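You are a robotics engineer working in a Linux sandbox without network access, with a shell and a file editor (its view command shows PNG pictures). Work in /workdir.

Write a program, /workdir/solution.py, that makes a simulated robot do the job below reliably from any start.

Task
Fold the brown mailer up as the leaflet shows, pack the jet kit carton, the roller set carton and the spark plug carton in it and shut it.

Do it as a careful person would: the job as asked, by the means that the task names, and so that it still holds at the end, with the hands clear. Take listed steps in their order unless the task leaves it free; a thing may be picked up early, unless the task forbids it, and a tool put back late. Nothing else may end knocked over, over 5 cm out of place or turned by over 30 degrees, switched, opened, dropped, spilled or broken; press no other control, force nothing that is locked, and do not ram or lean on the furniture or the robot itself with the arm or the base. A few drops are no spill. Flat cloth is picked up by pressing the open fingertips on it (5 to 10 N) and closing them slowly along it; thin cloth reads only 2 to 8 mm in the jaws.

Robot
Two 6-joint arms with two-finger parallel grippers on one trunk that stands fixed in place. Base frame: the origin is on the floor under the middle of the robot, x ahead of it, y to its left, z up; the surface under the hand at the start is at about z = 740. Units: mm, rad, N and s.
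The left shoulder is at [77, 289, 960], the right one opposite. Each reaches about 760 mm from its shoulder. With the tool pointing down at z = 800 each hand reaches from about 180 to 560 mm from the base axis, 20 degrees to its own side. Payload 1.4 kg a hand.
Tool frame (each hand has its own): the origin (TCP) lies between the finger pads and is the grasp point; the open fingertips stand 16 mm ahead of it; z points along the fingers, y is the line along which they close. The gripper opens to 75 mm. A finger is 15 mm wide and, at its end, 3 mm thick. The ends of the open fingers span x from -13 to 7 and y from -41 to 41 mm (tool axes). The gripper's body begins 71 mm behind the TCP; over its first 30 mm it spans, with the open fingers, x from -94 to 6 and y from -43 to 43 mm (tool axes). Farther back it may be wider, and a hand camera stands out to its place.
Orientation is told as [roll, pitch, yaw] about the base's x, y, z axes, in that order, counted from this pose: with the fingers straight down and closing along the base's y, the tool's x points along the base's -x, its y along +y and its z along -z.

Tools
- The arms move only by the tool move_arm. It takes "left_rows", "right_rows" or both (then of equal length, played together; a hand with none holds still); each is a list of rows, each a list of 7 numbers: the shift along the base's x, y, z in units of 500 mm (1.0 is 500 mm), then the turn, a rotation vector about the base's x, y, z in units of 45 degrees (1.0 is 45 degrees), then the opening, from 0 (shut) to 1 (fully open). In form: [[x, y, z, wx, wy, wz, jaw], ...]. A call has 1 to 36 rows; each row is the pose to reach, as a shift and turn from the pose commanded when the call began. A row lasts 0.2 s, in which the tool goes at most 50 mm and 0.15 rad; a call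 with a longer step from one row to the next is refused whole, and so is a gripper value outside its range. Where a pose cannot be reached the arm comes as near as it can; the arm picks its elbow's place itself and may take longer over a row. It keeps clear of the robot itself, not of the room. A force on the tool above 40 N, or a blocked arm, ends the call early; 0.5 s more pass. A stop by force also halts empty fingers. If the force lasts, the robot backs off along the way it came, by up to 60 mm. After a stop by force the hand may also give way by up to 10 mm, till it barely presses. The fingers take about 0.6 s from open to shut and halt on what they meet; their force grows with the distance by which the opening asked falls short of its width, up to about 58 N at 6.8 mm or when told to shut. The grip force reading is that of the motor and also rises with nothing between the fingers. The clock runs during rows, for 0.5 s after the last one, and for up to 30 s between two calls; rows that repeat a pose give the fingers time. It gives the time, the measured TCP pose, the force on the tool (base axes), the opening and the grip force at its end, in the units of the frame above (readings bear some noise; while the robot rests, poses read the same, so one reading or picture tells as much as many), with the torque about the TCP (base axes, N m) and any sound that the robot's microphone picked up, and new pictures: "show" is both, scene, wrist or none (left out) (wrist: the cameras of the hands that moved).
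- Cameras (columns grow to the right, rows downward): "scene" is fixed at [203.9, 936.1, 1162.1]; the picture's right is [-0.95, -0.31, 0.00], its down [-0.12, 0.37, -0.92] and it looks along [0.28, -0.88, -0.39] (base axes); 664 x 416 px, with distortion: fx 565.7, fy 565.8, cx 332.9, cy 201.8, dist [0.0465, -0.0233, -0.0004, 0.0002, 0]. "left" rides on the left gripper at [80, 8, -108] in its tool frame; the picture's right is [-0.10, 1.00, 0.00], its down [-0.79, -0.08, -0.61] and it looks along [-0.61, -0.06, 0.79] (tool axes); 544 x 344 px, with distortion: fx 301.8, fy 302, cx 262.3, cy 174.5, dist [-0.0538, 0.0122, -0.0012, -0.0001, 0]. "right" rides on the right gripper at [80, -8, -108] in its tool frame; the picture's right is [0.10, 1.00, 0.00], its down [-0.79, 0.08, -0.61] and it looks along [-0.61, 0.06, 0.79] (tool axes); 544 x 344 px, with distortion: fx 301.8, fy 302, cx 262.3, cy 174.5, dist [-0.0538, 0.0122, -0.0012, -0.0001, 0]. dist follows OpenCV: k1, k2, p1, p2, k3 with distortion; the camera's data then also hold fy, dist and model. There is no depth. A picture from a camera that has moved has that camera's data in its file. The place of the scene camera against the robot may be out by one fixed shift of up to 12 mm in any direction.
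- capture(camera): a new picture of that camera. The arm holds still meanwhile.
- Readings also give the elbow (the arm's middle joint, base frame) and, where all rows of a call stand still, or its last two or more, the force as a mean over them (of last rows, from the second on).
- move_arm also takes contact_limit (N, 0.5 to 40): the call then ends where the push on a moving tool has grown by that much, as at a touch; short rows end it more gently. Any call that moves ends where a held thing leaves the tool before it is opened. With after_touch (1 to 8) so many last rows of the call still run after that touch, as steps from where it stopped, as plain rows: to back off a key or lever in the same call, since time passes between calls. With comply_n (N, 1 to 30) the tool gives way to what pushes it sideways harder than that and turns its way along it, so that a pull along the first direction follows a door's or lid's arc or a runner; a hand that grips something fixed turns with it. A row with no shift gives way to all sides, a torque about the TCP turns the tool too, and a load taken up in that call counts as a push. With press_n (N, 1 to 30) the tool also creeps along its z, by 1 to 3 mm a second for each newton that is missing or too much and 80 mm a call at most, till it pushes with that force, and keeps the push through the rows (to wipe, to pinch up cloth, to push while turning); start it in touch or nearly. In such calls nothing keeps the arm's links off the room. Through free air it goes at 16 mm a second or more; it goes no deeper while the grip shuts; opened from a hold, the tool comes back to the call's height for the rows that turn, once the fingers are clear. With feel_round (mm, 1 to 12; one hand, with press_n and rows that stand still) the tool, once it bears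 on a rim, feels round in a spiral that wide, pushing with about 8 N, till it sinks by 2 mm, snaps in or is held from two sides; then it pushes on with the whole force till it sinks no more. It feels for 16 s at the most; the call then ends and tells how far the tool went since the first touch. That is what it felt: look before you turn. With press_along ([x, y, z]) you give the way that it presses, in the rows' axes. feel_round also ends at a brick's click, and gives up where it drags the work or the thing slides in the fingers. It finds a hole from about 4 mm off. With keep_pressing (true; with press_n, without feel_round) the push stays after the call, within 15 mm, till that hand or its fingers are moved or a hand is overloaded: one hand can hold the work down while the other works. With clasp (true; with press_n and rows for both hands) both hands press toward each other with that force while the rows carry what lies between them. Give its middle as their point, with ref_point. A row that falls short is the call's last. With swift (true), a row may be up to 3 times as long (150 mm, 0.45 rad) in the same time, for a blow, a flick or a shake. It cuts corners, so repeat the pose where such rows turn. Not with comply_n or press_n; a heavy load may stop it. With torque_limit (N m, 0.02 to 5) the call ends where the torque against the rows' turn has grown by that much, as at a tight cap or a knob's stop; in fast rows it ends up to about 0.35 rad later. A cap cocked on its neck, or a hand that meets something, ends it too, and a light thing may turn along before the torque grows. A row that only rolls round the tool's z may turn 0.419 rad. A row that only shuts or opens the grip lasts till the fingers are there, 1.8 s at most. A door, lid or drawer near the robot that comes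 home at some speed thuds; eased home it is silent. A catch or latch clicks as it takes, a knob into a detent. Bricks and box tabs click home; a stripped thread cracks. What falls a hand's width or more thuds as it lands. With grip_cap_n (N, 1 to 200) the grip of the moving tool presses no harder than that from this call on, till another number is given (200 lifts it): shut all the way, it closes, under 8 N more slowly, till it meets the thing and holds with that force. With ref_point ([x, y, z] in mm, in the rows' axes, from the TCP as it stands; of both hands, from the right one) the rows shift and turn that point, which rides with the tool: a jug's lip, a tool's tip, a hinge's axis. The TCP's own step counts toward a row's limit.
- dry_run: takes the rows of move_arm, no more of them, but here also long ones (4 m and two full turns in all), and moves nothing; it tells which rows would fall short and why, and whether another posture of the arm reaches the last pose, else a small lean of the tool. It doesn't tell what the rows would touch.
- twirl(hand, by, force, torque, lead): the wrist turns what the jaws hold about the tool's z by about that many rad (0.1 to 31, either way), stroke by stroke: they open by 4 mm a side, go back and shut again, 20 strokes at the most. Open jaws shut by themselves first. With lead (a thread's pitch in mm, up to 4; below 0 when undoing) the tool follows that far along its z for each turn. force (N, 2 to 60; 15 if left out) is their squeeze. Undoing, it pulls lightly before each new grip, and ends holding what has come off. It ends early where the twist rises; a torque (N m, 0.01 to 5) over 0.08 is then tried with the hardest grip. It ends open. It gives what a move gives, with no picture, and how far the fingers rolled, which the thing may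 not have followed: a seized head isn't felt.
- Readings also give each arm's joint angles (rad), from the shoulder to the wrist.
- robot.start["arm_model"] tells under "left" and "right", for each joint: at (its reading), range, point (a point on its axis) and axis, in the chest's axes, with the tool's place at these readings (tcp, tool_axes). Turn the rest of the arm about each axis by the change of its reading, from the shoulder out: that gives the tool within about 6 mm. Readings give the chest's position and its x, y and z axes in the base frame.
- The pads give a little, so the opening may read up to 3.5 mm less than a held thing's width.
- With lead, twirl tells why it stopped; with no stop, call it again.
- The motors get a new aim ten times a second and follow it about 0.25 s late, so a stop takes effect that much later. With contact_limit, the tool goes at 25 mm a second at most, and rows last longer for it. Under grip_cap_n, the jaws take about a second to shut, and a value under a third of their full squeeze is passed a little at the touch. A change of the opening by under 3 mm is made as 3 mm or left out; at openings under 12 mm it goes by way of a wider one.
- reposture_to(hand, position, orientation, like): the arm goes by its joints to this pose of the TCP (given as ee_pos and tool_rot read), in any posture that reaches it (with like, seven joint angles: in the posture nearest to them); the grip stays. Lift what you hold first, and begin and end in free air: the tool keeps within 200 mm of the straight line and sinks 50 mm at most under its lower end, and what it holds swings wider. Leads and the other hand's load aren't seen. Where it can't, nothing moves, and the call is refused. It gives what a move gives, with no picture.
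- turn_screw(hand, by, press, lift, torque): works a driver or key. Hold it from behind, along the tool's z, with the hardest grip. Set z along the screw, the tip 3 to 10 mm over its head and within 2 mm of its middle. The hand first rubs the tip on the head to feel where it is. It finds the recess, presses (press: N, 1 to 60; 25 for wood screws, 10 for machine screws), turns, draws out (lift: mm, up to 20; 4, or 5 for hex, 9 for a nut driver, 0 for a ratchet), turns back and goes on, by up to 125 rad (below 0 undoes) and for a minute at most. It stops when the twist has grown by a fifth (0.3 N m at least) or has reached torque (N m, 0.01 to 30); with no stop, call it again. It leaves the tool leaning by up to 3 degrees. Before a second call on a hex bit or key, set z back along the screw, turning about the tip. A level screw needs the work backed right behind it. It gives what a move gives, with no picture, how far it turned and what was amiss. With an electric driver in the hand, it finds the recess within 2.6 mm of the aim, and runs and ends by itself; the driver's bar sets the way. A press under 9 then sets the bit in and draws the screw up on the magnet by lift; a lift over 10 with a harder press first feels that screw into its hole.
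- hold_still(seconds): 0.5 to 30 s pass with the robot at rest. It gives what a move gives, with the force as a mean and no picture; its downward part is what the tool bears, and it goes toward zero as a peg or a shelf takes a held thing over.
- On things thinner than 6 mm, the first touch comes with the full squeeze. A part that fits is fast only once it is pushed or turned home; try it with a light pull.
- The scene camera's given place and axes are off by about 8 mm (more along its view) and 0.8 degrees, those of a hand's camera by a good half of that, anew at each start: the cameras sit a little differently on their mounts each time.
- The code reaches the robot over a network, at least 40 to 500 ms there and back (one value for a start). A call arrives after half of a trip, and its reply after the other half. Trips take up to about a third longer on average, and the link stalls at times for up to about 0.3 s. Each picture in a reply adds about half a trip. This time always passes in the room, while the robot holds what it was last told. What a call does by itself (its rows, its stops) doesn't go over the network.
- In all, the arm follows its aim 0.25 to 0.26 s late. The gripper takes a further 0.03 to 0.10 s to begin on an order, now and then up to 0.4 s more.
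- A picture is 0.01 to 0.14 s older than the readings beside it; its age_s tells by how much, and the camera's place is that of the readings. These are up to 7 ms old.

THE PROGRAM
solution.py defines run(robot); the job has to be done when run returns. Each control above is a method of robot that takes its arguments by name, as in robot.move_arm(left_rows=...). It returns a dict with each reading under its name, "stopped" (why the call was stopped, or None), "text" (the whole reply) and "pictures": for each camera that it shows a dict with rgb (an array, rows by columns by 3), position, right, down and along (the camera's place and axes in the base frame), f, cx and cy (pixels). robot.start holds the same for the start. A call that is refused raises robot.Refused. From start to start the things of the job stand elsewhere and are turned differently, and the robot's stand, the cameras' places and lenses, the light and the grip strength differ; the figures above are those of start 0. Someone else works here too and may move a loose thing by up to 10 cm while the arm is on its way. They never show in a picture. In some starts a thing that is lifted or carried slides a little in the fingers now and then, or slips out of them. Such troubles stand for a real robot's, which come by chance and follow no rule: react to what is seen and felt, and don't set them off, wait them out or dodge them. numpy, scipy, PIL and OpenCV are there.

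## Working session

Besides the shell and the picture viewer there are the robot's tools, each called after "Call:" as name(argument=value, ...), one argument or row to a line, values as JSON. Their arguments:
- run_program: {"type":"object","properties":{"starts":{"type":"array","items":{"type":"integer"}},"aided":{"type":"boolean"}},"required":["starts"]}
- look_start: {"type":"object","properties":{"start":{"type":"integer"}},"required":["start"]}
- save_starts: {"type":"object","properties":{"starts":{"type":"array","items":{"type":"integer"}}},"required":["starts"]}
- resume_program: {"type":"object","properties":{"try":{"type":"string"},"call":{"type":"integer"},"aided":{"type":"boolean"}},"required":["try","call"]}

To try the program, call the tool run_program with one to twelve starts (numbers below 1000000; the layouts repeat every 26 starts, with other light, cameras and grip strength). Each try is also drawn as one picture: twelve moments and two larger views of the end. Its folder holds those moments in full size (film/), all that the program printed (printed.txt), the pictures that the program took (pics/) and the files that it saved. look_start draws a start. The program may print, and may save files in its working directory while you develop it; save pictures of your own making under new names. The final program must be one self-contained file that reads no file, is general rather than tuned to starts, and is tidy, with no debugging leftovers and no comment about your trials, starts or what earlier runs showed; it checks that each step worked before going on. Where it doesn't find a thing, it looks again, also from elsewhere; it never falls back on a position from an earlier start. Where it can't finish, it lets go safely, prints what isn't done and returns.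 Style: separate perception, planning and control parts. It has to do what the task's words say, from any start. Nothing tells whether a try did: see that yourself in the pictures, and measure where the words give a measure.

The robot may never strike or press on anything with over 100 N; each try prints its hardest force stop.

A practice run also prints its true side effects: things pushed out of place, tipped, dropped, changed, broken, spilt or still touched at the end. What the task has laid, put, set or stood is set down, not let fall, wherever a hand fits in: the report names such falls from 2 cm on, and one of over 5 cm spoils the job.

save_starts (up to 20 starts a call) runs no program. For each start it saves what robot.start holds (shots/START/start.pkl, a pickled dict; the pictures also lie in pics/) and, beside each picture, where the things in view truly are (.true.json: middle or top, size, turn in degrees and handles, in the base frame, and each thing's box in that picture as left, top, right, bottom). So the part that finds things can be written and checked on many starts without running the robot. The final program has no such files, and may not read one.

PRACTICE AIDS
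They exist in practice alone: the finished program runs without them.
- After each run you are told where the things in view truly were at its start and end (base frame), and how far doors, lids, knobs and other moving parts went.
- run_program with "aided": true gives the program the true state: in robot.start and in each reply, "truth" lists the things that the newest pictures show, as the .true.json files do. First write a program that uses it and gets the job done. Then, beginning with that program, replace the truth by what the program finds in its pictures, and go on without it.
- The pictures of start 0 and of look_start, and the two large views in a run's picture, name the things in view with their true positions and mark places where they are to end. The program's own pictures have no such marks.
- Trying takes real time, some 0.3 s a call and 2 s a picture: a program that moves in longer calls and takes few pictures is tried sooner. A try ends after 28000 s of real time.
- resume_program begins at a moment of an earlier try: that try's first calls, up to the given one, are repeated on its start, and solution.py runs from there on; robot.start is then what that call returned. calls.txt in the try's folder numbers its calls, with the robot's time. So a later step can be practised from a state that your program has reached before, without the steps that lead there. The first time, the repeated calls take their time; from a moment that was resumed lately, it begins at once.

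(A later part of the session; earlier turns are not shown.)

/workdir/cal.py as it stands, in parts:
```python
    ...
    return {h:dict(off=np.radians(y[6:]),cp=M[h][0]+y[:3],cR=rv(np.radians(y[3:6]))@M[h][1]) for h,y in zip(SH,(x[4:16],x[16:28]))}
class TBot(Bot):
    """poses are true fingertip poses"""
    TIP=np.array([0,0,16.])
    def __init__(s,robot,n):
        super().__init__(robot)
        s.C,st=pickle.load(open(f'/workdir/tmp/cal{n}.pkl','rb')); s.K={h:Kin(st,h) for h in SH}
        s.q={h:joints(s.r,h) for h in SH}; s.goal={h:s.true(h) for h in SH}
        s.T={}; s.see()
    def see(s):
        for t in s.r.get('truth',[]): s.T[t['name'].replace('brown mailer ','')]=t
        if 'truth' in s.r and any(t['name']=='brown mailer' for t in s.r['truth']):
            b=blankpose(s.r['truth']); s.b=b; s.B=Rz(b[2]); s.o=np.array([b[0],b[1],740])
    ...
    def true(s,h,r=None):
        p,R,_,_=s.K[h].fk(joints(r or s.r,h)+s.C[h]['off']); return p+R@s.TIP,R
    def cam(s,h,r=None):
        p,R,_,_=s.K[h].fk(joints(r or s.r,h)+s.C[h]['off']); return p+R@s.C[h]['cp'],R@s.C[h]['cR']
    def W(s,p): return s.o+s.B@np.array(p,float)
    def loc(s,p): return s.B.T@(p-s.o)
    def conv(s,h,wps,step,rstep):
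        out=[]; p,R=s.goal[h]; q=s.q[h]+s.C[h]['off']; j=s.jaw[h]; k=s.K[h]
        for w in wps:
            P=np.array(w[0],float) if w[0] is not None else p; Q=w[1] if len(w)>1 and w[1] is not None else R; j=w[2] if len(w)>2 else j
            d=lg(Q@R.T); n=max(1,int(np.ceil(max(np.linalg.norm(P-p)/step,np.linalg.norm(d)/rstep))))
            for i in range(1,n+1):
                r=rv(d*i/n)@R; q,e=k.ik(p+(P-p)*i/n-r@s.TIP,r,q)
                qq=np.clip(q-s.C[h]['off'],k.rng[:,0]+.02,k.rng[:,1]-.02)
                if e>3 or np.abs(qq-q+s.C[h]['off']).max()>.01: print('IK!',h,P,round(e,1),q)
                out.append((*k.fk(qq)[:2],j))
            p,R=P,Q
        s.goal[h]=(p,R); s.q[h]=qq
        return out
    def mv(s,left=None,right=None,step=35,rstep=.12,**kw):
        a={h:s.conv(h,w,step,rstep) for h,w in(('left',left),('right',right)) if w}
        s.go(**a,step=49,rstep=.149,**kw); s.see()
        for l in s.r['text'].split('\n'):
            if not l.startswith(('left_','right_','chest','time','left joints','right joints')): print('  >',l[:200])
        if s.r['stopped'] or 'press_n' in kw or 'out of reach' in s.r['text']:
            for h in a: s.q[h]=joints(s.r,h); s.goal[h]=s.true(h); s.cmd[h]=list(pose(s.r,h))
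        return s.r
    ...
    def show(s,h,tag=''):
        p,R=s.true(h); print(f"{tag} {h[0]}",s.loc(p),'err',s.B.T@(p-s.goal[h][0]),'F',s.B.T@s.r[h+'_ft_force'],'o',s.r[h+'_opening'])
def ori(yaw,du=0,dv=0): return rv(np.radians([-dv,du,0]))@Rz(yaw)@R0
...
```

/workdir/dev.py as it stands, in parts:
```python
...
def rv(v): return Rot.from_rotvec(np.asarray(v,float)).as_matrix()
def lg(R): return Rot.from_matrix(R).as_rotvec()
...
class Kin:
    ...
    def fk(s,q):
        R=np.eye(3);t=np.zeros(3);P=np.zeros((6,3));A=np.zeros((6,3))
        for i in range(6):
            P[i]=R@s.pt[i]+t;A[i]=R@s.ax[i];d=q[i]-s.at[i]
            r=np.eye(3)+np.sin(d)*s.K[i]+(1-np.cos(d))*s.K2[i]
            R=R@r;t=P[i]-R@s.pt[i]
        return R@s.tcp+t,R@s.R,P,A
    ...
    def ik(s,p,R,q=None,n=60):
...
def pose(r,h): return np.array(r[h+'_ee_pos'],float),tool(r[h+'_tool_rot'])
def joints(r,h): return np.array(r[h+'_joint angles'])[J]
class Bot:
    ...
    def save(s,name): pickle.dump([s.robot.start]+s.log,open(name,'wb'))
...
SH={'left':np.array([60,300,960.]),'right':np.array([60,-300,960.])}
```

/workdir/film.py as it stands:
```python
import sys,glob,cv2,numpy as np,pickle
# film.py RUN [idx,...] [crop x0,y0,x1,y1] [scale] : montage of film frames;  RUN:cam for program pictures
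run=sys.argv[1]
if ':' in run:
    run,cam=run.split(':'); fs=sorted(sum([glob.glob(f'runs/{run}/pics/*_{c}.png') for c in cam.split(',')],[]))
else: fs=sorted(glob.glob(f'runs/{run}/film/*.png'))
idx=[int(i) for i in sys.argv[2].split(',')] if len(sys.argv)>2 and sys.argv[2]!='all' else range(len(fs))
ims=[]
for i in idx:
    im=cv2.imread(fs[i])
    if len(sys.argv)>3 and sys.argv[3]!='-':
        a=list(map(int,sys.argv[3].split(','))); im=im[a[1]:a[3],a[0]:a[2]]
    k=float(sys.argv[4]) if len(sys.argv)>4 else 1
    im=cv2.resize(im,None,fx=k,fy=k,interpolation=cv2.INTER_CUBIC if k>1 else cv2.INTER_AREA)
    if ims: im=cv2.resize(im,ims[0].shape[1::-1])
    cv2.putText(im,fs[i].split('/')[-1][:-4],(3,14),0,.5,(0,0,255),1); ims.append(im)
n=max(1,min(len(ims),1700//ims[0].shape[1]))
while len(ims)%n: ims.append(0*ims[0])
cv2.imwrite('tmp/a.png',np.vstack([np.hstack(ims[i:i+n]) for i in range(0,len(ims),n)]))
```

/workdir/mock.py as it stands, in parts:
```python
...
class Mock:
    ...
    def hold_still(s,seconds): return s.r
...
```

Call:
run_program(
  starts=[6],
  aided=true,
)

```text
start 6: the program ran to its end; ended at 17 s after 14 calls; force stops 0; side effects: spares box back is still touched; picture: runs/008_start6/film.png
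truly, at the start (base frame, mm): brown mailer middle [373.0, 85.0, 741.0], turned -98.0 degrees; jet kit carton middle [424.0, 412.0, 748.0], turned 46.0 degrees; brown mailer inside top [377.0, 85.0, 743.0], turned -98.0 degrees; roller set carton middle [499.0, -298.0, 749.0], turned 95.0 degrees; spark plug carton middle [353.0, -313.0, 750.0], turned 102.0 degrees; brown mailer right inner wall middle [344.0, -132.0, 741.0], turned to 0.0 degrees (shut 90.0, open 0.0); brown mailer front wall middle [276.0, 98.0, 741.0], turned to 0.0 degrees (shut 90.0, open 0.0); brown mailer right wall top middle [349.0, -93.0, 741.0], turned to 0.0 degrees (shut 90.0, open 0.0); brown mailer right outer wall middle [355.0, -53.0, 741.0], turned to 0.0 degrees (shut 90.0, open 0.0); brown mailer right front ear middle [260.0, -28.0, 741.0], turned to -0.0 degrees (shut 90.0, open 0.0); brown mailer left front ear middle [295.0, 225.0, 741.0], turned to -0.0 degrees (shut 90.0, open 0.0); brown mailer left outer wall middle [392.0, 224.0, 741.0], turned to 0.0 degrees (shut 90.0, open 0.0); brown mailer right back ear middle [452.0, -54.0, 741.0], turned to 0.0 degrees (shut 90.0, open 0.0); brown mailer back wall middle [471.0, 72.0, 741.0], turned to -0.0 degrees (shut 90.0, open 0.0); brown mailer left wall top middle [397.0, 264.0, 741.0], turned to 0.0 degrees (shut 90.0, open 0.0); brown mailer left back ear middle [486.0, 199.0, 741.0], turned to 0.0 degrees (shut 90.0, open 0.0)
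truly, at the end (base frame, mm): brown mailer middle [374.0, 85.0, 742.0], turned -98.0 degrees; jet kit carton middle [424.0, 412.0, 748.0], turned 46.0 degrees; brown mailer inside top [378.0, 84.0, 743.0], turned -98.0 degrees; roller set carton middle [499.0, -298.0, 749.0], turned 95.0 degrees; spark plug carton middle [353.0, -313.0, 750.0], turned 102.0 degrees; brown mailer back wall middle [471.0, 71.0, 741.0], turned to -0.0 degrees (shut 90.0, open 0.0); brown mailer right back ear middle [453.0, -55.0, 742.0], turned to 0.0 degrees (shut 90.0, open 0.0); brown mailer right outer wall middle [355.0, -54.0, 742.0], turned to 0.0 degrees (shut 90.0, open 0.0); brown mailer right wall top middle [350.0, -94.0, 742.0], turned to -0.0 degrees (shut 90.0, open 0.0); brown mailer lid middle [567.0, 59.0, 741.0], turned to 0.0 degrees (shut 90.0, open 0.0); brown mailer left back ear middle [487.0, 198.0, 742.0], turned to 0.0 degrees (shut 90.0, open 0.0); brown mailer right lid wing middle [551.0, -60.0, 742.0], turned to 0.0 degrees (shut 90.0, open 0.0); brown mailer right inner wall middle [344.0, -132.0, 742.0], turned to 0.0 degrees (shut 90.0, open 0.0); brown mailer left lid wing middle [583.0, 177.0, 742.0], turned to 0.0 degrees (shut 90.0, open 0.0); brown mailer left outer wall middle [393.0, 223.0, 742.0], turned to 0.0 degrees (shut 90.0, open 0.0); brown mailer left wall top middle [398.0, 263.0, 742.0], turned to -0.0 degrees (shut 90.0, open 0.0)
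truly, parts that move: brown mailer right inner wall turns from 90 (shut) to 0 (open) degrees: 0 at the start, 0 to 0 on the way, 0 at the end; brown mailer front wall turns from 90 (shut) to 0 (open) degrees: 0 at the start, 0 to 0 on the way, 0 at the end; brown mailer right wall top turns from 90 (shut) to 0 (open) degrees: 0 at the start, 0 to 0 on the way, -0 at the end; brown mailer right outer wall turns from 90 (shut) to 0 (open) degrees: 0 at the start, 0 to 0 on the way, 0 at the end; brown mailer right front ear turns from 90 (shut) to 0 (open) degrees: -0 at the start, -0 to -0 on the way, -0 at the end; brown mailer left front ear turns from 90 (shut) to 0 (open) degrees: -0 at the start, -0 to -0 on the way, -0 at the end; brown mailer left outer wall turns from 90 (shut) to 0 (open) degrees: 0 at the start, 0 to 0 on the way, 0 at the end; brown mailer right back ear turns from 90 (shut) to 0 (open) degrees: 0 at the start, 0 to 0 on the way, 0 at the end
, 0.0], 'pivot': [289.0, 198.0, 741.0], 'now': -0.0, 'shut_open': [90.0, 0.0]}, {'name': 'brown mailer left outer wall', 'centre': [392.0, 224.0, 741.0], 'moves': 'turns', 'axis': [0.99, -0.13, 0.0], 'pivot': [387.0, 188.0, 741.0], 'now': 0.0, 'shut_open': [90.0, 0.0]}, {'name': 'brown mailer right back ear', 'centre': [452.0, -54.0, 741.0], 'handles': [[445.0, -75.0, 741.0]], 'moves': 'turns', 'axis': [-0.99, 0.13, 0.0], 'pivot': [458.0, -27.0, 741.0], 'now': 0.0, 'shut_open': [90.0, 0.0]}, {'name': 'brown mailer back wall', 'centre': [471.0, 72.0, 741.0], 'moves': 'turns', 'axis': [-0.13, -0.99, 0.0], 'pivot': [434.0, 77.0, 741.0], 'now': -0.0, 'shut_open': [90.0, 0.0]}, {'name': 'brown mailer left wall top', 'centre': [397.0, 264.0, 741.0], 'moves': 'turns', 'axis': [0.99, -0.13, 0.0], 'pivot': [397.0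, 260.0, 741.0], 'now': 0.0, 'shut_open': [90.0, 0.0]}, {'name': 'brown mailer left back ear', 'centre': [486.0, 199.0, 741.0], 'handles': [[485.0, 221.0, 741.0]], 'moves': 'turns', 'axis': [0.99, -0.13, 0.0], 'pivot': [485.0, 171.0, 741.0], 'now': 0.0, 'shut_open': [90.0, 0.0]}], 'pictures': {}}
 l [95.37  7.3   3.87] err [ 1.36 -2.57 15.87] F [-0.96  1.08  5.1 ] o 0.0
 r [  91.11 -168.41   -2.72] err [ 0.1  -0.27  3.28] F [-1.    0.67  0.  ] o 0.0
 r [  90.07 -155.96   -3.01] err [-0.93 -3.82  1.21] F [-2.03 -2.1   2.1 ] o 0.0
 [374.   85.   -7.9] 741.0 0 
5 r [  91.11 -155.46   -1.05] err [ 0.1  -3.52 -2.86] F [ 0.7  -0.71  0.  ] o 0.0
 [374.   85.   -7.9] 742.0 0 
10 r [  90.31 -152.88    2.54] err [-0.7  -1.53 -3.77] F [ 0.48 -0.54 -0.8 ] o 0.0
 [374.   85.   -7.9] 742.0 0 
20 r [  90.29 -150.38   12.11] err [-0.72 -1.37 -2.95] F [ 2.2   0.91 -2.8 ] o 0.0
 [374.   85.   -7.9] 742.0 0 
35 r [  90.25 -144.25   23.95] err [-0.75 -1.51 -3.16] F [ 0.38  0.15 -1.3 ] o 0.0
 [374.   85.   -7.9] 742.0 0 
50 r [  89.89 -135.45   33.6 ] err [-1.12 -1.89 -3.52] F [ 4.68  0.45 -1.6 ] o 0.0
 [374.   85.   -7.9] 742.0 0 
70 r [  91.39 -120.45   39.92] err [ 0.38 -0.22  2.07] F [-2.72 -0.07  1.8 ] o 0.0
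 [374.   85.   -7.9] 742.0 0 
90 r [  89.71 -106.31   43.26] err [-1.3  -1.17  0.98] F [-1.38 -1.   -0.8 ] o 0.0
 [374.   85.   -7.9] 742.0 0 
70 r [  92.7  -119.54   38.92] err [1.69 0.69 1.07] F [ 0.13 -0.18  0.3 ] o 0.0
 [374.   85.   -7.9] 742.0 0 
50 r [  91.95 -132.87   30.01] err [0.94 0.02 1.47] F [ 1.48 -0.5   0.8 ] o 0.0
 [374.   85.   -7.9] 742.0 0 
30 r [  92.09 -140.44   17.42] err [1.08 1.17 1.97] F [-3.43 -0.78  3.6 ] o 0.0
 [374.   85.   -7.9] 742.0 0
```

```bash
cd /workdir && head -1 runs/008_start6/printed.txt | cut -c1-900; cat > solution.py <<'E'
import sys; sys.path.insert(0,'/workdir')
from cal import *
def run(robot):
    b=TBot(robot,6); W=lambda *p:b.o+b.B@np.array(p,float); B=b.B
    RL=B@ori(0,-10,30)
    b.mv(left=[(W(95,10,40),RL,0)],right=[(W(92,-168,40),B@ori(0,0,-35),0)],show='both')
    b.mv(left=[(W(95,10,-35),)],step=10); b.show('left')
    now=lambda:b.T['right back ear']['now']
    for lean,push,jaw in[(35,15,0),(55,15,0),(15,15,0),(35,28,0),(55,28,0),(0,20,1)]:
        RR=B@ori(0,0,-lean); s=37.5*jaw
        b.mv(right=[(W(92,-168+s,25),RR,jaw),(W(92,-168+s,-8),)],step=10)
        z=b.loc(b.true('right')[0])[2]
        b.mv(right=[(W(92,-168+s,z-3),),(W(92,-158+push+s,z-3),)],step=4,show='wrist'); b.show('right',(lean,push,jaw))
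        def arcp(a,r,t=0):
            a=np.radians(a); return W(92,s-100-r*np.cos(a)-t*np.sin(a),z+r*np.sin(a)-t*np.cos(a))
        out=[]
        for a in(0,5,10,15,20,30):
            b.mv(right=[(arcp(a,58-push),)],step=5); out.append((*b.loc(b.true('right')[0])[1:].round(1).tolist(),now()))
        print(out)
        if now()>10: break
    else: return b.save('log.pkl')
    b.mv(right=[(None,)],show='both')
    for top in(60,90,120,150):
        for a in(top-20,top,top-15,top-30,top-45,top-60):
            a_=np.radians(a); b.mv(right=[(W(92,-100-45*np.cos(a_)-5*np.sin(a_),45*np.sin(a_)-5*np.cos(a_)+1),B@ori(0,0,-55),0)],step=8); print((a,now()),end=' ')
        print()
    b.save('log.pkl')
E
python3 mock.py 004_start6
```

```text
{'stopped': None, 'text': "right hand would fall short: row 10, 11 (row 10: the arm would meet the robot's body; short by 21.0 mm and 0.0 rad; no clear posture reaches the last pose from here)", 'right hand would fall short': "row 10, 11 (row 10: the arm would meet the robot's body; short by 21.0 mm and 0.0 rad; no clear posture reaches the last pose from here)", 'truth': [{'name': 'brown mailer', 'centre': [373.0, 85.0, 741.0], 'size': [206.0, 123.0, 3.0], 'yaw': -98.0, 'tilt': 0, 'foot_top_z': [740.0, 743.0]}, {'name': 'jet kit carton', 'centre': [424.0, 412.0, 748.0], 'size': [70.0, 46.0, 17.0], 'yaw': 46.0, 'tilt': 0, 'foot_top_z': [740.0, 757.0]}, {'name': 'brown mailer inside', 'top': [377.0, 85.0, 743.0], 'size': [162.0, 96.0], 'yaw': -98.0}, {'name': 'roller set carton', 'centre': [499.0, -298.0, 749.0], 'size': [62.0, 44.0, 19.0], 'yaw': 95.0, 'tilt': 0, 'foot_top_z': [740.0, 75

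mock ok 50 calls
```

Call:
run_program(
  starts=[6],
  aided=true,
)

```text
start 6: the program ran to its end; ended at 66 s after 50 calls; force stops 0; side effects: spares box back is still touched; picture: runs/009_start6/film.png
truly, at the start (base frame, mm): brown mailer middle [373.0, 85.0, 741.0], turned -98.0 degrees; jet kit carton middle [424.0, 412.0, 748.0], turned 46.0 degrees; brown mailer inside top [377.0, 85.0, 743.0], turned -98.0 degrees; roller set carton middle [499.0, -298.0, 749.0], turned 95.0 degrees; spark plug carton middle [353.0, -313.0, 750.0], turned 102.0 degrees; brown mailer right inner wall middle [344.0, -132.0, 741.0], turned to 0.0 degrees (shut 90.0, open 0.0); brown mailer front wall middle [276.0, 98.0, 741.0], turned to 0.0 degrees (shut 90.0, open 0.0); brown mailer right wall top middle [349.0, -93.0, 741.0], turned to 0.0 degrees (shut 90.0, open 0.0); brown mailer right outer wall middle [355.0, -53.0, 741.0], turned to 0.0 degrees (shut 90.0, open 0.0); brown mailer right front ear middle [260.0, -28.0, 741.0], turned to -0.0 degrees (shut 90.0, open 0.0); brown mailer left front ear middle [295.0, 225.0, 741.0], turned to -0.0 degrees (shut 90.0, open 0.0); brown mailer left outer wall middle [392.0, 224.0, 741.0], turned to 0.0 degrees (shut 90.0, open 0.0); brown mailer right back ear middle [452.0, -54.0, 741.0], turned to 0.0 degrees (shut 90.0, open 0.0); brown mailer back wall middle [471.0, 72.0, 741.0], turned to -0.0 degrees (shut 90.0, open 0.0); brown mailer left wall top middle [397.0, 264.0, 741.0], turned to 0.0 degrees (shut 90.0, open 0.0); brown mailer left back ear middle [486.0, 199.0, 741.0], turned to 0.0 degrees (shut 90.0, open 0.0)
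truly, at the end (base frame, mm): brown mailer middle [381.0, 88.0, 742.0], turned -97.0 degrees; jet kit carton middle [424.0, 412.0, 748.0], turned 46.0 degrees; brown mailer inside top [385.0, 87.0, 743.0], turned -97.0 degrees; roller set carton middle [499.0, -298.0, 749.0], turned 95.0 degrees; spark plug carton middle [353.0, -313.0, 750.0], turned 102.0 degrees; brown mailer back wall middle [479.0, 75.0, 741.0], turned to -0.0 degrees (shut 90.0, open 0.0); brown mailer right back ear middle [461.0, -51.0, 742.0], turned to 0.4 degrees (shut 90.0, open 0.0); brown mailer lid middle [574.0, 63.0, 741.0], turned to 0.0 degrees (shut 90.0, open 0.0); brown mailer right outer wall middle [364.0, -51.0, 742.0], turned to 0.0 degrees (shut 90.0, open 0.0); brown mailer right lid wing middle [559.0, -55.0, 742.0], turned to 0.0 degrees (shut 90.0, open 0.0); brown mailer left back ear middle [493.0, 202.0, 742.0], turned to 0.1 degrees (shut 90.0, open 0.0); brown mailer right wall top middle [359.0, -91.0, 742.0], turned to -0.0 degrees (shut 90.0, open 0.0); brown mailer left lid wing middle [589.0, 182.0, 742.0], turned to 0.1 degrees (shut 90.0, open 0.0); brown mailer left outer wall middle [398.0, 226.0, 742.0], turned to 0.0 degrees (shut 90.0, open 0.0); brown mailer right inner wall middle [354.0, -130.0, 742.0], turned to -0.0 degrees (shut 90.0, open 0.0); brown mailer left wall top middle [403.0, 266.0, 742.0], turned to -0.0 degrees (shut 90.0, open 0.0)
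truly, parts that move: brown mailer right inner wall turns from 90 (shut) to 0 (open) degrees: 0 at the start, 0 to 0 on the way, -0 at the end; brown mailer front wall turns from 90 (shut) to 0 (open) degrees: 0 at the start, 0 to 0 on the way, 0 at the end; brown mailer right wall top turns from 90 (shut) to 0 (open) degrees: 0 at the start, 0 to 0 on the way, -0 at the end; brown mailer right outer wall turns from 90 (shut) to 0 (open) degrees: 0 at the start, 0 to 0 on the way, 0 at the end; brown mailer right front ear turns from 90 (shut) to 0 (open) degrees: -0 at the start, -0 to -0 on the way, 0 at the end; brown mailer left front ear turns from 90 (shut) to 0 (open) degrees: -0 at the start, -0 to -0 on the way, -0 at the end; brown mailer left outer wall turns from 90 (shut) to 0 (open) degrees: 0 at the start, 0 to 0 on the way, 0 at the end; brown mailer right back ear turns from 90 (shut) to 0 (open) degrees: 0 at the start, 0 to 5.9 on the way, 0.4 at the end
 l [95.78  6.42  2.09] err [ 2.89 -4.3  37.09] F [-5.55  4.38 13.2 ] o 0.0
(35, 15, 0) r [  93.18 -154.94   -2.77] err [  1.31 -12.93   3.12] F [-2.24 -5.66  3.6 ] o 0.0
[(-155.1, -2.8, 0.0), (-154.7, -1.8, 0.0), (-154.8, -1.9, 0.0), (-154.7, -1.2, 0.0), (-144.8, 6.0, 0.0), (-140.9, 12.9, 0.0)]
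(55, 15, 0) r [  92.39 -154.23   -2.22] err [  0.39 -11.23   3.5 ] F [-1.98 -6.13  3.5 ] o 0.0
[(-154.2, -2.2, 0.0), (-153.8, -1.5, -0.0), (-154.1, -1.3, -0.0), (-152.9, 0.5, 0.0), (-143.7, 5.4, 0.0), (-140.0, 13.3, 0.0)]
(15, 15, 0) r [  93.67 -155.52   -3.36] err [  1.67 -12.52   2.92] F [-2.01 -4.42  2.4 ] o 0.0
[(-155.3, -2.5, 0.0), (-155.8, -2.5, 0.0), (-156.1, -1.4, 1.3), (-155.3, 0.6, 3.2), (-155.3, 3.4, 5.9), (-142.0, 15.0, 0.1)]
(35, 28, 0) r [  91.06 -155.36   -3.01] err [  0.05 -25.23   2.86] F [-3.41 -9.04  5.7 ] o 0.0
[(-154.7, -2.1, 0.1), (-154.9, -2.2, 0.1), (-154.9, -2.2, 0.1), (-155.2, -2.2, 0.1), (-154.8, -1.9, 0.1), (-154.9, -1.7, 0.1)]
(55, 28, 0) r [  94.49 -153.19   -1.88] err [  4.52 -20.72   3.88] F [ -1.29 -11.28   5.4 ] o 0.0
[(-154.1, -1.4, -0.0), (-152.8, -1.8, -0.0), (-153.8, -1.9, 0.0), (-154.2, -1.8, -0.0), (-153.7, -1.5, -0.0), (-153.5, -0.9, -0.0)]
(0, 20, 1) r [  95.04 -106.07   -0.09] err [ 3.04 -5.57  3.76] F [-3.01 -1.69  0.7 ] o 74.6
[(-102.7, 1.5, 0.4), (-103.1, 2.1, 0.4), (-103.4, 2.2, 0.4), (-101.9, 6.2, 0.4), (-100.9, 10.8, 0.4), (-97.7, 18.2, 0.4)]
```

```bash
cd /workdir && cat > tmp/t7.py <<'E'
import sys; sys.path.insert(0,'/workdir')
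from cal import *
for runs in(['009_start6','008_start6','006_start6'],['004_start6'],['004_start3']):
  for h in SH:
    X=[];Y=[];S=[]
    for run in runs:
        L=pickle.load(open(f'runs/{run}/log.pkl','rb')); k=Kin(L[0],h); prev=joints(L[0],h)
        for r in L[1:]:
            if 'reach' in r['text']: break
            q=joints(r,h); qc=k.ik(*r['cmd'][h],q)[0]; qm=k.ik(*pose(r,h),q)[0]
            Jm=k.jac(q); Jm[:3]/=1000
            if np.abs(qc-prev).max()>.002:
                X.append(qm-qc); Y.append(Jm.T@np.r_[r[h+'_ft_force'],r[h+'_ft_torque']]); S.append(np.sign(qc-prev)*(np.abs(qc-prev)>.02))
            prev=qc
    X,Y,S=map(np.array,(X,Y,S))
    if len(runs)>1: print(h,len(X),'k',np.array([np.polyfit(X[:,j],Y[:,j],1)[0] for j in range(6)]),'corr',np.array([np.corrcoef(X[:,j],Y[:,j])[0,1] for j in range(6)]))
    else:
        c=np.array([np.polyfit(S[S[:,j]!=0,j],X[S[:,j]!=0,j],1) for j in range(6)])
        print(runs,h,'lag mrad',1000*c[:,0],'bias',1000*c[:,1],'res',1000*np.array([(X[:,j]-c[j,0]*S[:,j])[S[:,j]!=0].std() for j in range(6)]))
E
python3 tmp/t7.py
```

```text
left 7 k [58.88 62.22 26.71 10.46 11.91 10.  ] corr [0.89 0.92 0.27 0.32 0.9  0.32]
right 105 k [73.83 42.89 27.68 11.58 14.12 11.22] corr [0.95 0.64 0.32 0.43 0.71 0.81]
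['004_start6'] left lag mrad [-0.88 -4.39 -1.69 -1.71 -3.11 -1.48] bias [ 0.08 -1.14  2.56 -1.62 -0.64 -1.12] res [2.87 3.6  4.33 3.77 2.2  3.54]
['004_start6'] right lag mrad [-2.05 -5.4  -3.74 -2.45 -3.36 -2.73] bias [ 0.66 -1.8   3.82 -1.38 -0.07 -0.33] res [1.8  4.55 8.87 6.04 1.99 3.17]
['004_start3'] left lag mrad [-1.53 -3.69 -0.97 -0.91 -2.95 -2.43] bias [-0.26  1.3  -0.25 -0.02 -0.47 -0.38] res [1.87 2.96 3.53 3.28 1.59 3.03]/workdir/tmp/t7.py:18: RankWarning: Polyfit may be poorly conditioned
  c=np.array([np.polyfit(S[S[:,j]!=0,j],X[S[:,j]!=0,j],1) for j in range(6)])
Traceback (most recent call last):
  File "/workdir/tmp/t7.py", line 18, in <module>
    c=np.array([np.polyfit(S[S[:,j]!=0,j],X[S[:,j]!=0,j],1) for j in range(6)])
                ~~~~~~~~~~^^^^^^^^^^^^^^^^^^^^^^^^^^^^^^^^^
TypeError: expected non-empty vector for x
```

```bash
cd /workdir && python3 - <<'E'
s=open('cal.py').read()
s=s.replace("""            d=lg(Q@R.T); n=max(1,int(np.ceil(max(np.linalg.norm(P-p)/step,np.linalg.norm(d)/rstep))))
            for i in range(1,n+1):
                r=rv(d*i/n)@R; q,e=k.ik(p+(P-p)*i/n-r@s.TIP,r,q)
                qq=np.clip(q-s.C[h]['off'],k.rng[:,0]+.02,k.rng[:,1]-.02)
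                if e>3 or np.abs(qq-q+s.C[h]['off']).max()>.01: print('IK!',h,P,round(e,1),q)
                out.append((*k.fk(qq)[:2],j))
            p,R=P,Q
        s.goal[h]=(p,R); s.q[h]=qq""","""            G=np.array(w[3],float) if len(w)>3 else np.zeros(3)
            d=lg(Q@R.T); n=max(1,int(np.ceil(max(np.linalg.norm(P-p)/step,np.linalg.norm(d)/rstep,np.linalg.norm(G-F)/3))))
            for i in range(1,n+1):
                r=rv(d*i/n)@R; x=p+(P-p)*i/n; q,e=k.ik(x-r@s.tip[h],r,q)
                _,_,PP,A=k.fk(q); dq=np.cross(A,x-PP)@(F+(G-F)*i/n)/1000/KP
                qq=np.clip(q-s.C[h]['off']+dq,k.rng[:,0]+.02,k.rng[:,1]-.02)
                if e>3 or np.abs(qq-q+s.C[h]['off']-dq).max()>.01: print('IK!',h,P,round(e,1),q)
                out.append((*k.fk(qq)[:2],j))
            p,R,F=P,Q,G
        s.goal[h]=(p,R); s.q[h]=qq; s.F[h]=F""")
s=s.replace("out=[]; p,R=s.goal[h];","out=[]; F=s.F[h]; p,R=s.goal[h];")
s=s.replace("s.q={h:joints(s.r,h) for h in SH};","s.tip={h:s.TIP.copy() for h in SH}; s.F={h:np.zeros(3) for h in SH}; s.q={h:joints(s.r,h) for h in SH};")
s=s.replace("return p+R@s.TIP,R","return p+R@s.tip[h],R")
s=s.replace("    def W(s,p)","""    def use(s,h,x=0,y=0,z=16):
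        t=np.array([x,y,z],float); p,R=s.goal[h]; s.goal[h]=(p+R@(t-s.tip[h]),R); s.tip[h]=t
    def W(s,p)""")
s=s.replace("class TBot","KP=np.array([80,80,80,10,10,10.])\nclass TBot")
open('cal.py','w').write(s)
E
cat > solution.py <<'E'
import sys; sys.path.insert(0,'/workdir')
from cal import *
def run(robot):
    b=TBot(robot,6); W=lambda *p:b.o+b.B@np.array(p,float); B=b.B
    RL=B@ori(0,-10,35)
    b.use('right',0,-37.5)
    b.mv(left=[(W(95,35,40),RL,0)],right=[(W(92,-168,40),B@ori(0,0,-25),1)],show='both')
    b.mv(left=[(W(95,35,1),),(None,None,0,[0,0,-12])],step=10); b.show('left')
    now=lambda:b.T['right back ear']['now']
    for lean,push in[(25,3),(25,6),(12,6),(40,6),(25,10)]:
        RR=B@ori(0,0,-lean)
        b.mv(right=[(W(92,-166,25),RR,1),(W(92,-166,-2),),(None,None,1,[0,0,-3])],step=10)
        z=b.loc(b.true('right')[0])[2]
        b.mv(right=[(W(92,-166,z),None,1,[0,0,-2]),(W(92,-155,z),None,1,[0,0,-2]),(None,None,1,B@[0,push,-2])],step=4,show='wrist'); b.show('right',(lean,push))
        v=-b.loc(b.true('right')[0])[1]-100
        out=[]
        for a in(0,4,8,12,16,22,30,40):
            a=np.radians(a); e=np.array([0,-np.cos(a),np.sin(a)])
            b.mv(right=[(W(92,-100,z)+B@e*v,None,1,-push*B@e)],step=5); out.append((*b.loc(b.true('right')[0])[1:].round(1).tolist(),now()))
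        print(out)
        if now()>10: break
    else: return b.save('log.pkl')
    b.mv(right=[(None,)],show='both')
    for top in(60,90,120,150):
        for a in(top-20,top,top-15,top-30,top-45,top-60):
            a_=np.radians(a); b.mv(right=[(W(92,-100-45*np.cos(a_)-2*np.sin(a_),45*np.sin(a_)-2*np.cos(a_)+1),B@ori(0,0,-55),1)],step=8); print((a,now()),end=' ')
        print()
    b.save('log.pkl')
E
python3 mock.py 004_start6
```

```text
mock ok 52 calls
```

Call:
run_program(
  starts=[6],
  aided=true,
)

```text
start 6: the program ran to its end; ended at 69 s after 57 calls; force stops 0; side effects: spares box back is still touched; picture: runs/010_start6/film.png
truly, at the start (base frame, mm): brown mailer middle [373.0, 85.0, 741.0], turned -98.0 degrees; jet kit carton middle [424.0, 412.0, 748.0], turned 46.0 degrees; brown mailer inside top [377.0, 85.0, 743.0], turned -98.0 degrees; roller set carton middle [499.0, -298.0, 749.0], turned 95.0 degrees; spark plug carton middle [353.0, -313.0, 750.0], turned 102.0 degrees; brown mailer right inner wall middle [344.0, -132.0, 741.0], turned to 0.0 degrees (shut 90.0, open 0.0); brown mailer front wall middle [276.0, 98.0, 741.0], turned to 0.0 degrees (shut 90.0, open 0.0); brown mailer right wall top middle [349.0, -93.0, 741.0], turned to 0.0 degrees (shut 90.0, open 0.0); brown mailer right outer wall middle [355.0, -53.0, 741.0], turned to 0.0 degrees (shut 90.0, open 0.0); brown mailer right front ear middle [260.0, -28.0, 741.0], turned to -0.0 degrees (shut 90.0, open 0.0); brown mailer left front ear middle [295.0, 225.0, 741.0], turned to -0.0 degrees (shut 90.0, open 0.0); brown mailer left outer wall middle [392.0, 224.0, 741.0], turned to 0.0 degrees (shut 90.0, open 0.0); brown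 mailer right back ear middle [452.0, -54.0, 741.0], turned to 0.0 degrees (shut 90.0, open 0.0); brown mailer back wall middle [471.0, 72.0, 741.0], turned to -0.0 degrees (shut 90.0, open 0.0); brown mailer left wall top middle [397.0, 264.0, 741.0], turned to 0.0 degrees (shut 90.0, open 0.0); brown mailer left back ear middle [486.0, 199.0, 741.0], turned to 0.0 degrees (shut 90.0, open 0.0)
truly, at the end (base frame, mm): brown mailer middle [374.0, 88.0, 742.0], turned -98.0 degrees; jet kit carton middle [424.0, 412.0, 748.0], turned 46.0 degrees; brown mailer inside top [378.0, 87.0, 743.0], turned -98.0 degrees; roller set carton middle [499.0, -298.0, 749.0], turned 95.0 degrees; spark plug carton middle [353.0, -313.0, 750.0], turned 102.0 degrees; brown mailer back wall middle [471.0, 75.0, 741.0], turned to -0.0 degrees (shut 90.0, open 0.0); brown mailer left back ear middle [487.0, 201.0, 742.0], turned to 0.0 degrees (shut 90.0, open 0.0); brown mailer right back ear middle [453.0, -52.0, 743.0], turned to 3.8 degrees (shut 90.0, open 0.0); brown mailer lid middle [567.0, 62.0, 741.0], turned to 0.0 degrees (shut 90.0, open 0.0); brown mailer left lid wing middle [583.0, 180.0, 742.0], turned to 0.0 degrees (shut 90.0, open 0.0); brown mailer right outer wall middle [355.0, -51.0, 742.0], turned to -0.0 degrees (shut 90.0, open 0.0); brown mailer left outer wall middle [393.0, 226.0, 742.0], turned to 0.0 degrees (shut 90.0, open 0.0); brown mailer right lid wing middle [551.0, -57.0, 742.0], turned to 0.0 degrees (shut 90.0, open 0.0); brown mailer right wall top middle [350.0, -91.0, 742.0], turned to 0.0 degrees (shut 90.0, open 0.0); brown mailer left wall top middle [398.0, 266.0, 742.0], turned to -0.0 degrees (shut 90.0, open 0.0); brown mailer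 right inner wall middle [345.0, -129.0, 742.0], turned to -0.0 degrees (shut 90.0, open 0.0)
truly, parts that move: brown mailer right inner wall turns from 90 (shut) to 0 (open) degrees: 0 at the start, 0 to 0 on the way, -0 at the end; brown mailer front wall turns from 90 (shut) to 0 (open) degrees: 0 at the start, 0 to 0 on the way, -0 at the end; brown mailer right wall top turns from 90 (shut) to 0 (open) degrees: 0 at the start, 0 to 0 on the way, 0 at the end; brown mailer right outer wall turns from 90 (shut) to 0 (open) degrees: 0 at the start, 0 to 0 on the way, -0 at the end; brown mailer right front ear turns from 90 (shut) to 0 (open) degrees: -0 at the start, -0 to -0 on the way, -0 at the end; brown mailer left front ear turns from 90 (shut) to 0 (open) degrees: -0 at the start, -0 to -0 on the way, -0 at the end; brown mailer left outer wall turns from 90 (shut) to 0 (open) degrees: 0 at the start, 0 to 0 on the way, 0 at the end; brown mailer right back ear turns from 90 (shut) to 0 (open) degrees: 0 at the start, 0 to 18.1 on the way, 3.8 at the end
 l [94.52 36.56  1.21] err [-0.48  1.56  0.21] F [-1.8  -0.86 12.2 ] o 0.0
(25, 3) r [  91.17 -153.67   -1.55] err [-0.59  2.54  0.74] F [ 4.35 -0.82  1.4 ] o 74.9
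[(-153.5, 0.2, 2.1), (-153.8, 0.2, 2.1), (-153.6, 1.0, 2.1), (-153.6, 2.3, 3.9), (-153.2, 5.9, 7.5), (-146.9, 11.0, 0.0), (-137.1, 21.1, 0.0), (-132.9, 27.4, 0.0)]
(25, 6) r [  90.57 -152.94   -1.12] err [-1.48  2.03  1.03] F [-1.44 -6.45  0.7 ] o 74.9
[(-128.5, 8.0, 0.2), (-123.2, 11.3, 0.2), (-122.5, 11.3, 0.2), (-122.7, 13.8, 0.2), (-122.6, 16.7, 0.2), (-122.6, 19.2, 0.2), (-123.4, 21.2, 0.2), (-123.0, 27.2, 0.2)]
(12, 6) r [  92.26 -151.53   -1.97] err [0.31 3.5  1.4 ] F [-6.97 -9.45  3.  ] o 74.9
[(-151.5, -2.0, 0.2), (-152.3, -1.6, 0.2), (-152.9, -1.6, 0.2), (-152.6, 0.2, 2.2), (-152.2, 4.1, 6.2), (-152.2, 7.2, 9.6), (-151.1, 13.0, 15.4), (-150.2, 15.7, 18.1)]
(40, 4.6) (60, 4.6) (45, 4.6) (30, 4.6) (15, 4.6) (0, 0.2) 
(70, 3.8) (90, 3.8) (75, 3.8) (60, 3.8) (45, 3.8) (30, 3.8) 
(100, 3.8) (120, 3.8) (105, 3.8) (90, 3.8) (75, 3.8) (60, 3.8) 
(130, 3.8) (150, 3.8) (135, 3.8) (120, 3.8) (105, 3.8) (90, 3.8)
```

```bash
cd /workdir && cat > tmp/t8.py <<'E'
import sys; sys.path.insert(0,'/workdir')
from cal import *
L=pickle.load(open('runs/010_start6/log.pkl','rb'))
class F: start=L[0]
b=TBot(F,6); b.use('right',0,-37.5)
for i,r in enumerate(L[1:36]):
    b.r=r; b.see(); p,R=b.true('right'); 
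    if i in range(2,14) or i>21: print(i+1,b.loc(p),'F',b.B.T@r['right_ft_force'],b.T['right back ear']['now'],b.T['back wall']['now'],b.T['brown mailer']['centre'])
E
python3 tmp/t8.py; python3 film.py 010_start6:right 2,3,4,5 0,60,400,260 2
```

```text
3 [  91.48 -169.13   -2.29] F [2.96 0.51 3.5 ] 0.0 -0.0 [373.0, 85.0, 742.0]
4 [  91.17 -153.67   -1.55] F [ 4.35 -0.82  1.4 ] 0.0 -0.0 [373.0, 86.0, 742.0]
5 [  91.28 -153.55    0.19] F [-3.34 -5.1   1.  ] 2.1 -0.0 [373.0, 86.0, 742.0]
6 [  90.84 -153.8     0.19] F [-2.07 -3.31  0.8 ] 2.1 -0.0 [373.0, 86.0, 742.0]
7 [  91.22 -153.58    1.02] F [ 2.42 -2.19 -1.9 ] 2.1 -0.0 [373.0, 86.0, 742.0]
8 [  91.13 -153.63    2.28] F [ 0.18 -2.8  -3.5 ] 3.9 -0.0 [373.0, 86.0, 742.0]
9 [  90.56 -153.21    5.92] F [-0.87 -2.54  0.4 ] 7.5 -0.0 [373.0, 86.0, 742.0]
10 [  89.1  -146.85   11.02] F [-0.17 -0.23 -0.9 ] 0.0 -0.0 [373.0, 86.0, 742.0]
11 [  91.9  -137.09   21.14] F [ 0.32 -0.16 -0.4 ] 0.0 -0.0 [373.0, 86.0, 742.0]
12 [  90.5  -132.92   27.39] F [-0.1  -0.72 -1.  ] 0.0 -0.0 [373.0, 86.0, 742.0]
13 [  90.53 -167.27   -2.16] F [4.35 2.91 1.9 ] 0.0 -0.0 [373.0, 86.0, 742.0]
14 [  90.57 -152.94   -1.12] F [-1.44 -6.45  0.7 ] 0.0 -0.0 [373.0, 86.0, 742.0]
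23 [  92.86 -168.     -3.37] F [-4.51 -3.86  3.2 ] 0.2 -0.0 [374.0, 87.0, 742.0]
24 [  92.26 -151.53   -1.97] F [-6.97 -9.45  3.  ] 0.2 -0.0 [374.0, 87.0, 742.0]
25 [  92.03 -151.49   -2.01] F [-1.77 -6.91  0.6 ] 0.2 -0.0 [374.0, 87.0, 742.0]
26 [  92.35 -152.35   -1.61] F [ 0.95 -5.42 -0.5 ] 0.2 -0.0 [374.0, 88.0, 742.0]
27 [  92.14 -152.94   -1.62] F [ 0.61 -5.16 -0.7 ] 0.2 -0.0 [374.0, 88.0, 742.0]
28 [  92.35 -152.6     0.23] F [ 2.02 -4.36 -1.7 ] 2.2 -0.0 [374.0, 88.0, 742.0]
29 [  92.13 -152.24    4.07] F [-0.14 -6.28  0.  ] 6.2 -0.0 [374.0, 88.0, 742.0]
30 [  92.13 -152.24    7.23] F [ 0.5  -5.79 -1.1 ] 9.6 -0.0 [374.0, 88.0, 742.0]
31 [  92.77 -151.07   13.01] F [-3.08 -8.4   0.3 ] 15.4 -0.0 [374.0, 88.0, 742.0]
32 [  92.05 -150.17   15.72] F [-0.72 -5.75  1.3 ] 18.1 -0.0 [374.0, 88.0, 742.0]
33 [  92.77 -143.72   27.3 ] F [ 4.07  2.68 -2.1 ] 4.6 -0.0 [374.0, 88.0, 742.0]
34 [  93.27 -135.2    29.94] F [ 0.76  0.31 -0.5 ] 4.6 -0.0 [374.0, 88.0, 742.0]
35 [  89.72 -126.01   34.09] F [-0.57 -0.28 -2.2 ] 4.6 -0.0 [374.0, 88.0, 742.0]
```

View /workdir/tmp/a.png

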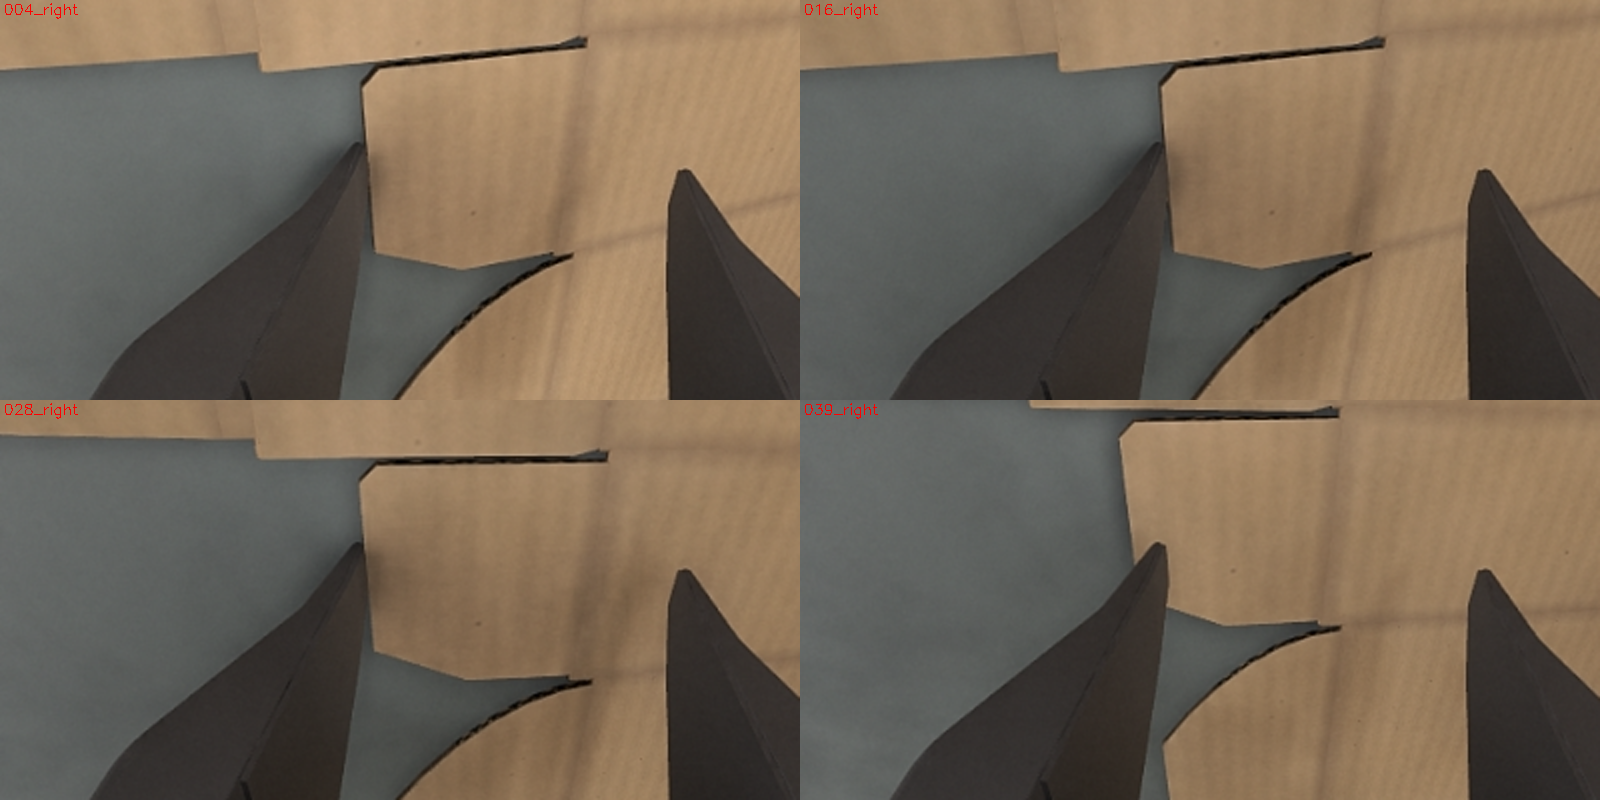

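```bash
cd /workdir
cat > solution.py <<'E'
import sys; sys.path.insert(0,'/workdir')
from cal import *
def run(robot):
    b=TBot(robot,6); W=lambda *p:b.o+b.B@np.array(p,float); B=b.B
    RL=B@ori(0,-10,35)
    b.use('right',0,-37.5)
    b.mv(left=[(W(95,45,40),RL,0)],right=[(W(92,-168,40),B@ori(0,0,-25),1)],show='both')
    b.mv(left=[(W(95,45,1),),(None,None,0,[0,0,-12])],step=10); b.show('left')
    now=lambda:b.T['right back ear']['now']
    for lean,push in[(8,5),(12,7),(5,7)]:
        RR=B@ori(0,0,-lean)
        b.mv(right=[(W(92,-166,25),RR,1),(W(92,-166,-2),),(None,None,1,[0,0,-3])],step=10)
        z=b.loc(b.true('right')[0])[2]
        b.mv(right=[(W(92,-166,z),None,1,[0,0,-3]),(W(92,-155,z),None,1,[0,0,-3]),(None,None,1,B@[0,push,-3])],step=4); b.show('right',(lean,push))
        v=-b.loc(b.true('right')[0])[1]-100
        out=[]
        for a in(0,6,12,18,24,30,40,50):
            a=np.radians(a); e=np.array([0,-np.cos(a),np.sin(a)]); t=np.array([0,np.sin(a),np.cos(a)])
            b.mv(right=[(W(92,-100,z)+B@e*v,None,1,B@(1.5*t-push*e))],step=5); out.append((*b.loc(b.true('right')[0])[1:].round(1).tolist(),now()))
        print(out)
        b.mv(right=[(W(92,-170,30),),(W(92,-170,1),)],step=10); print('rest',now())
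        if now()>8: break
    else: return b.save('log.pkl')
    b.mv(right=[(W(92,-145,2),B@ori(0,0,-45))],show='both'); print(now())
    for top in(45,70,90,120,150):
        for a in(top-20,top,top-10,top-20,top-30,top-45):
            a_=np.radians(a); b.mv(right=[(W(92,-100-45*np.cos(a_)-2*np.sin(a_),45*np.sin(a_)-2*np.cos(a_)+1),B@ori(0,0,-50),1)],step=8); print((a,now()),end=' ')
        print(b.r['right_ft_force'])
    for k in range(4): b.r=robot.hold_still(seconds=10); b.see(); print(now())
    b.save('log.pkl')
E
python3 mock.py 004_start6
```

```text
mock ok 35 calls
```

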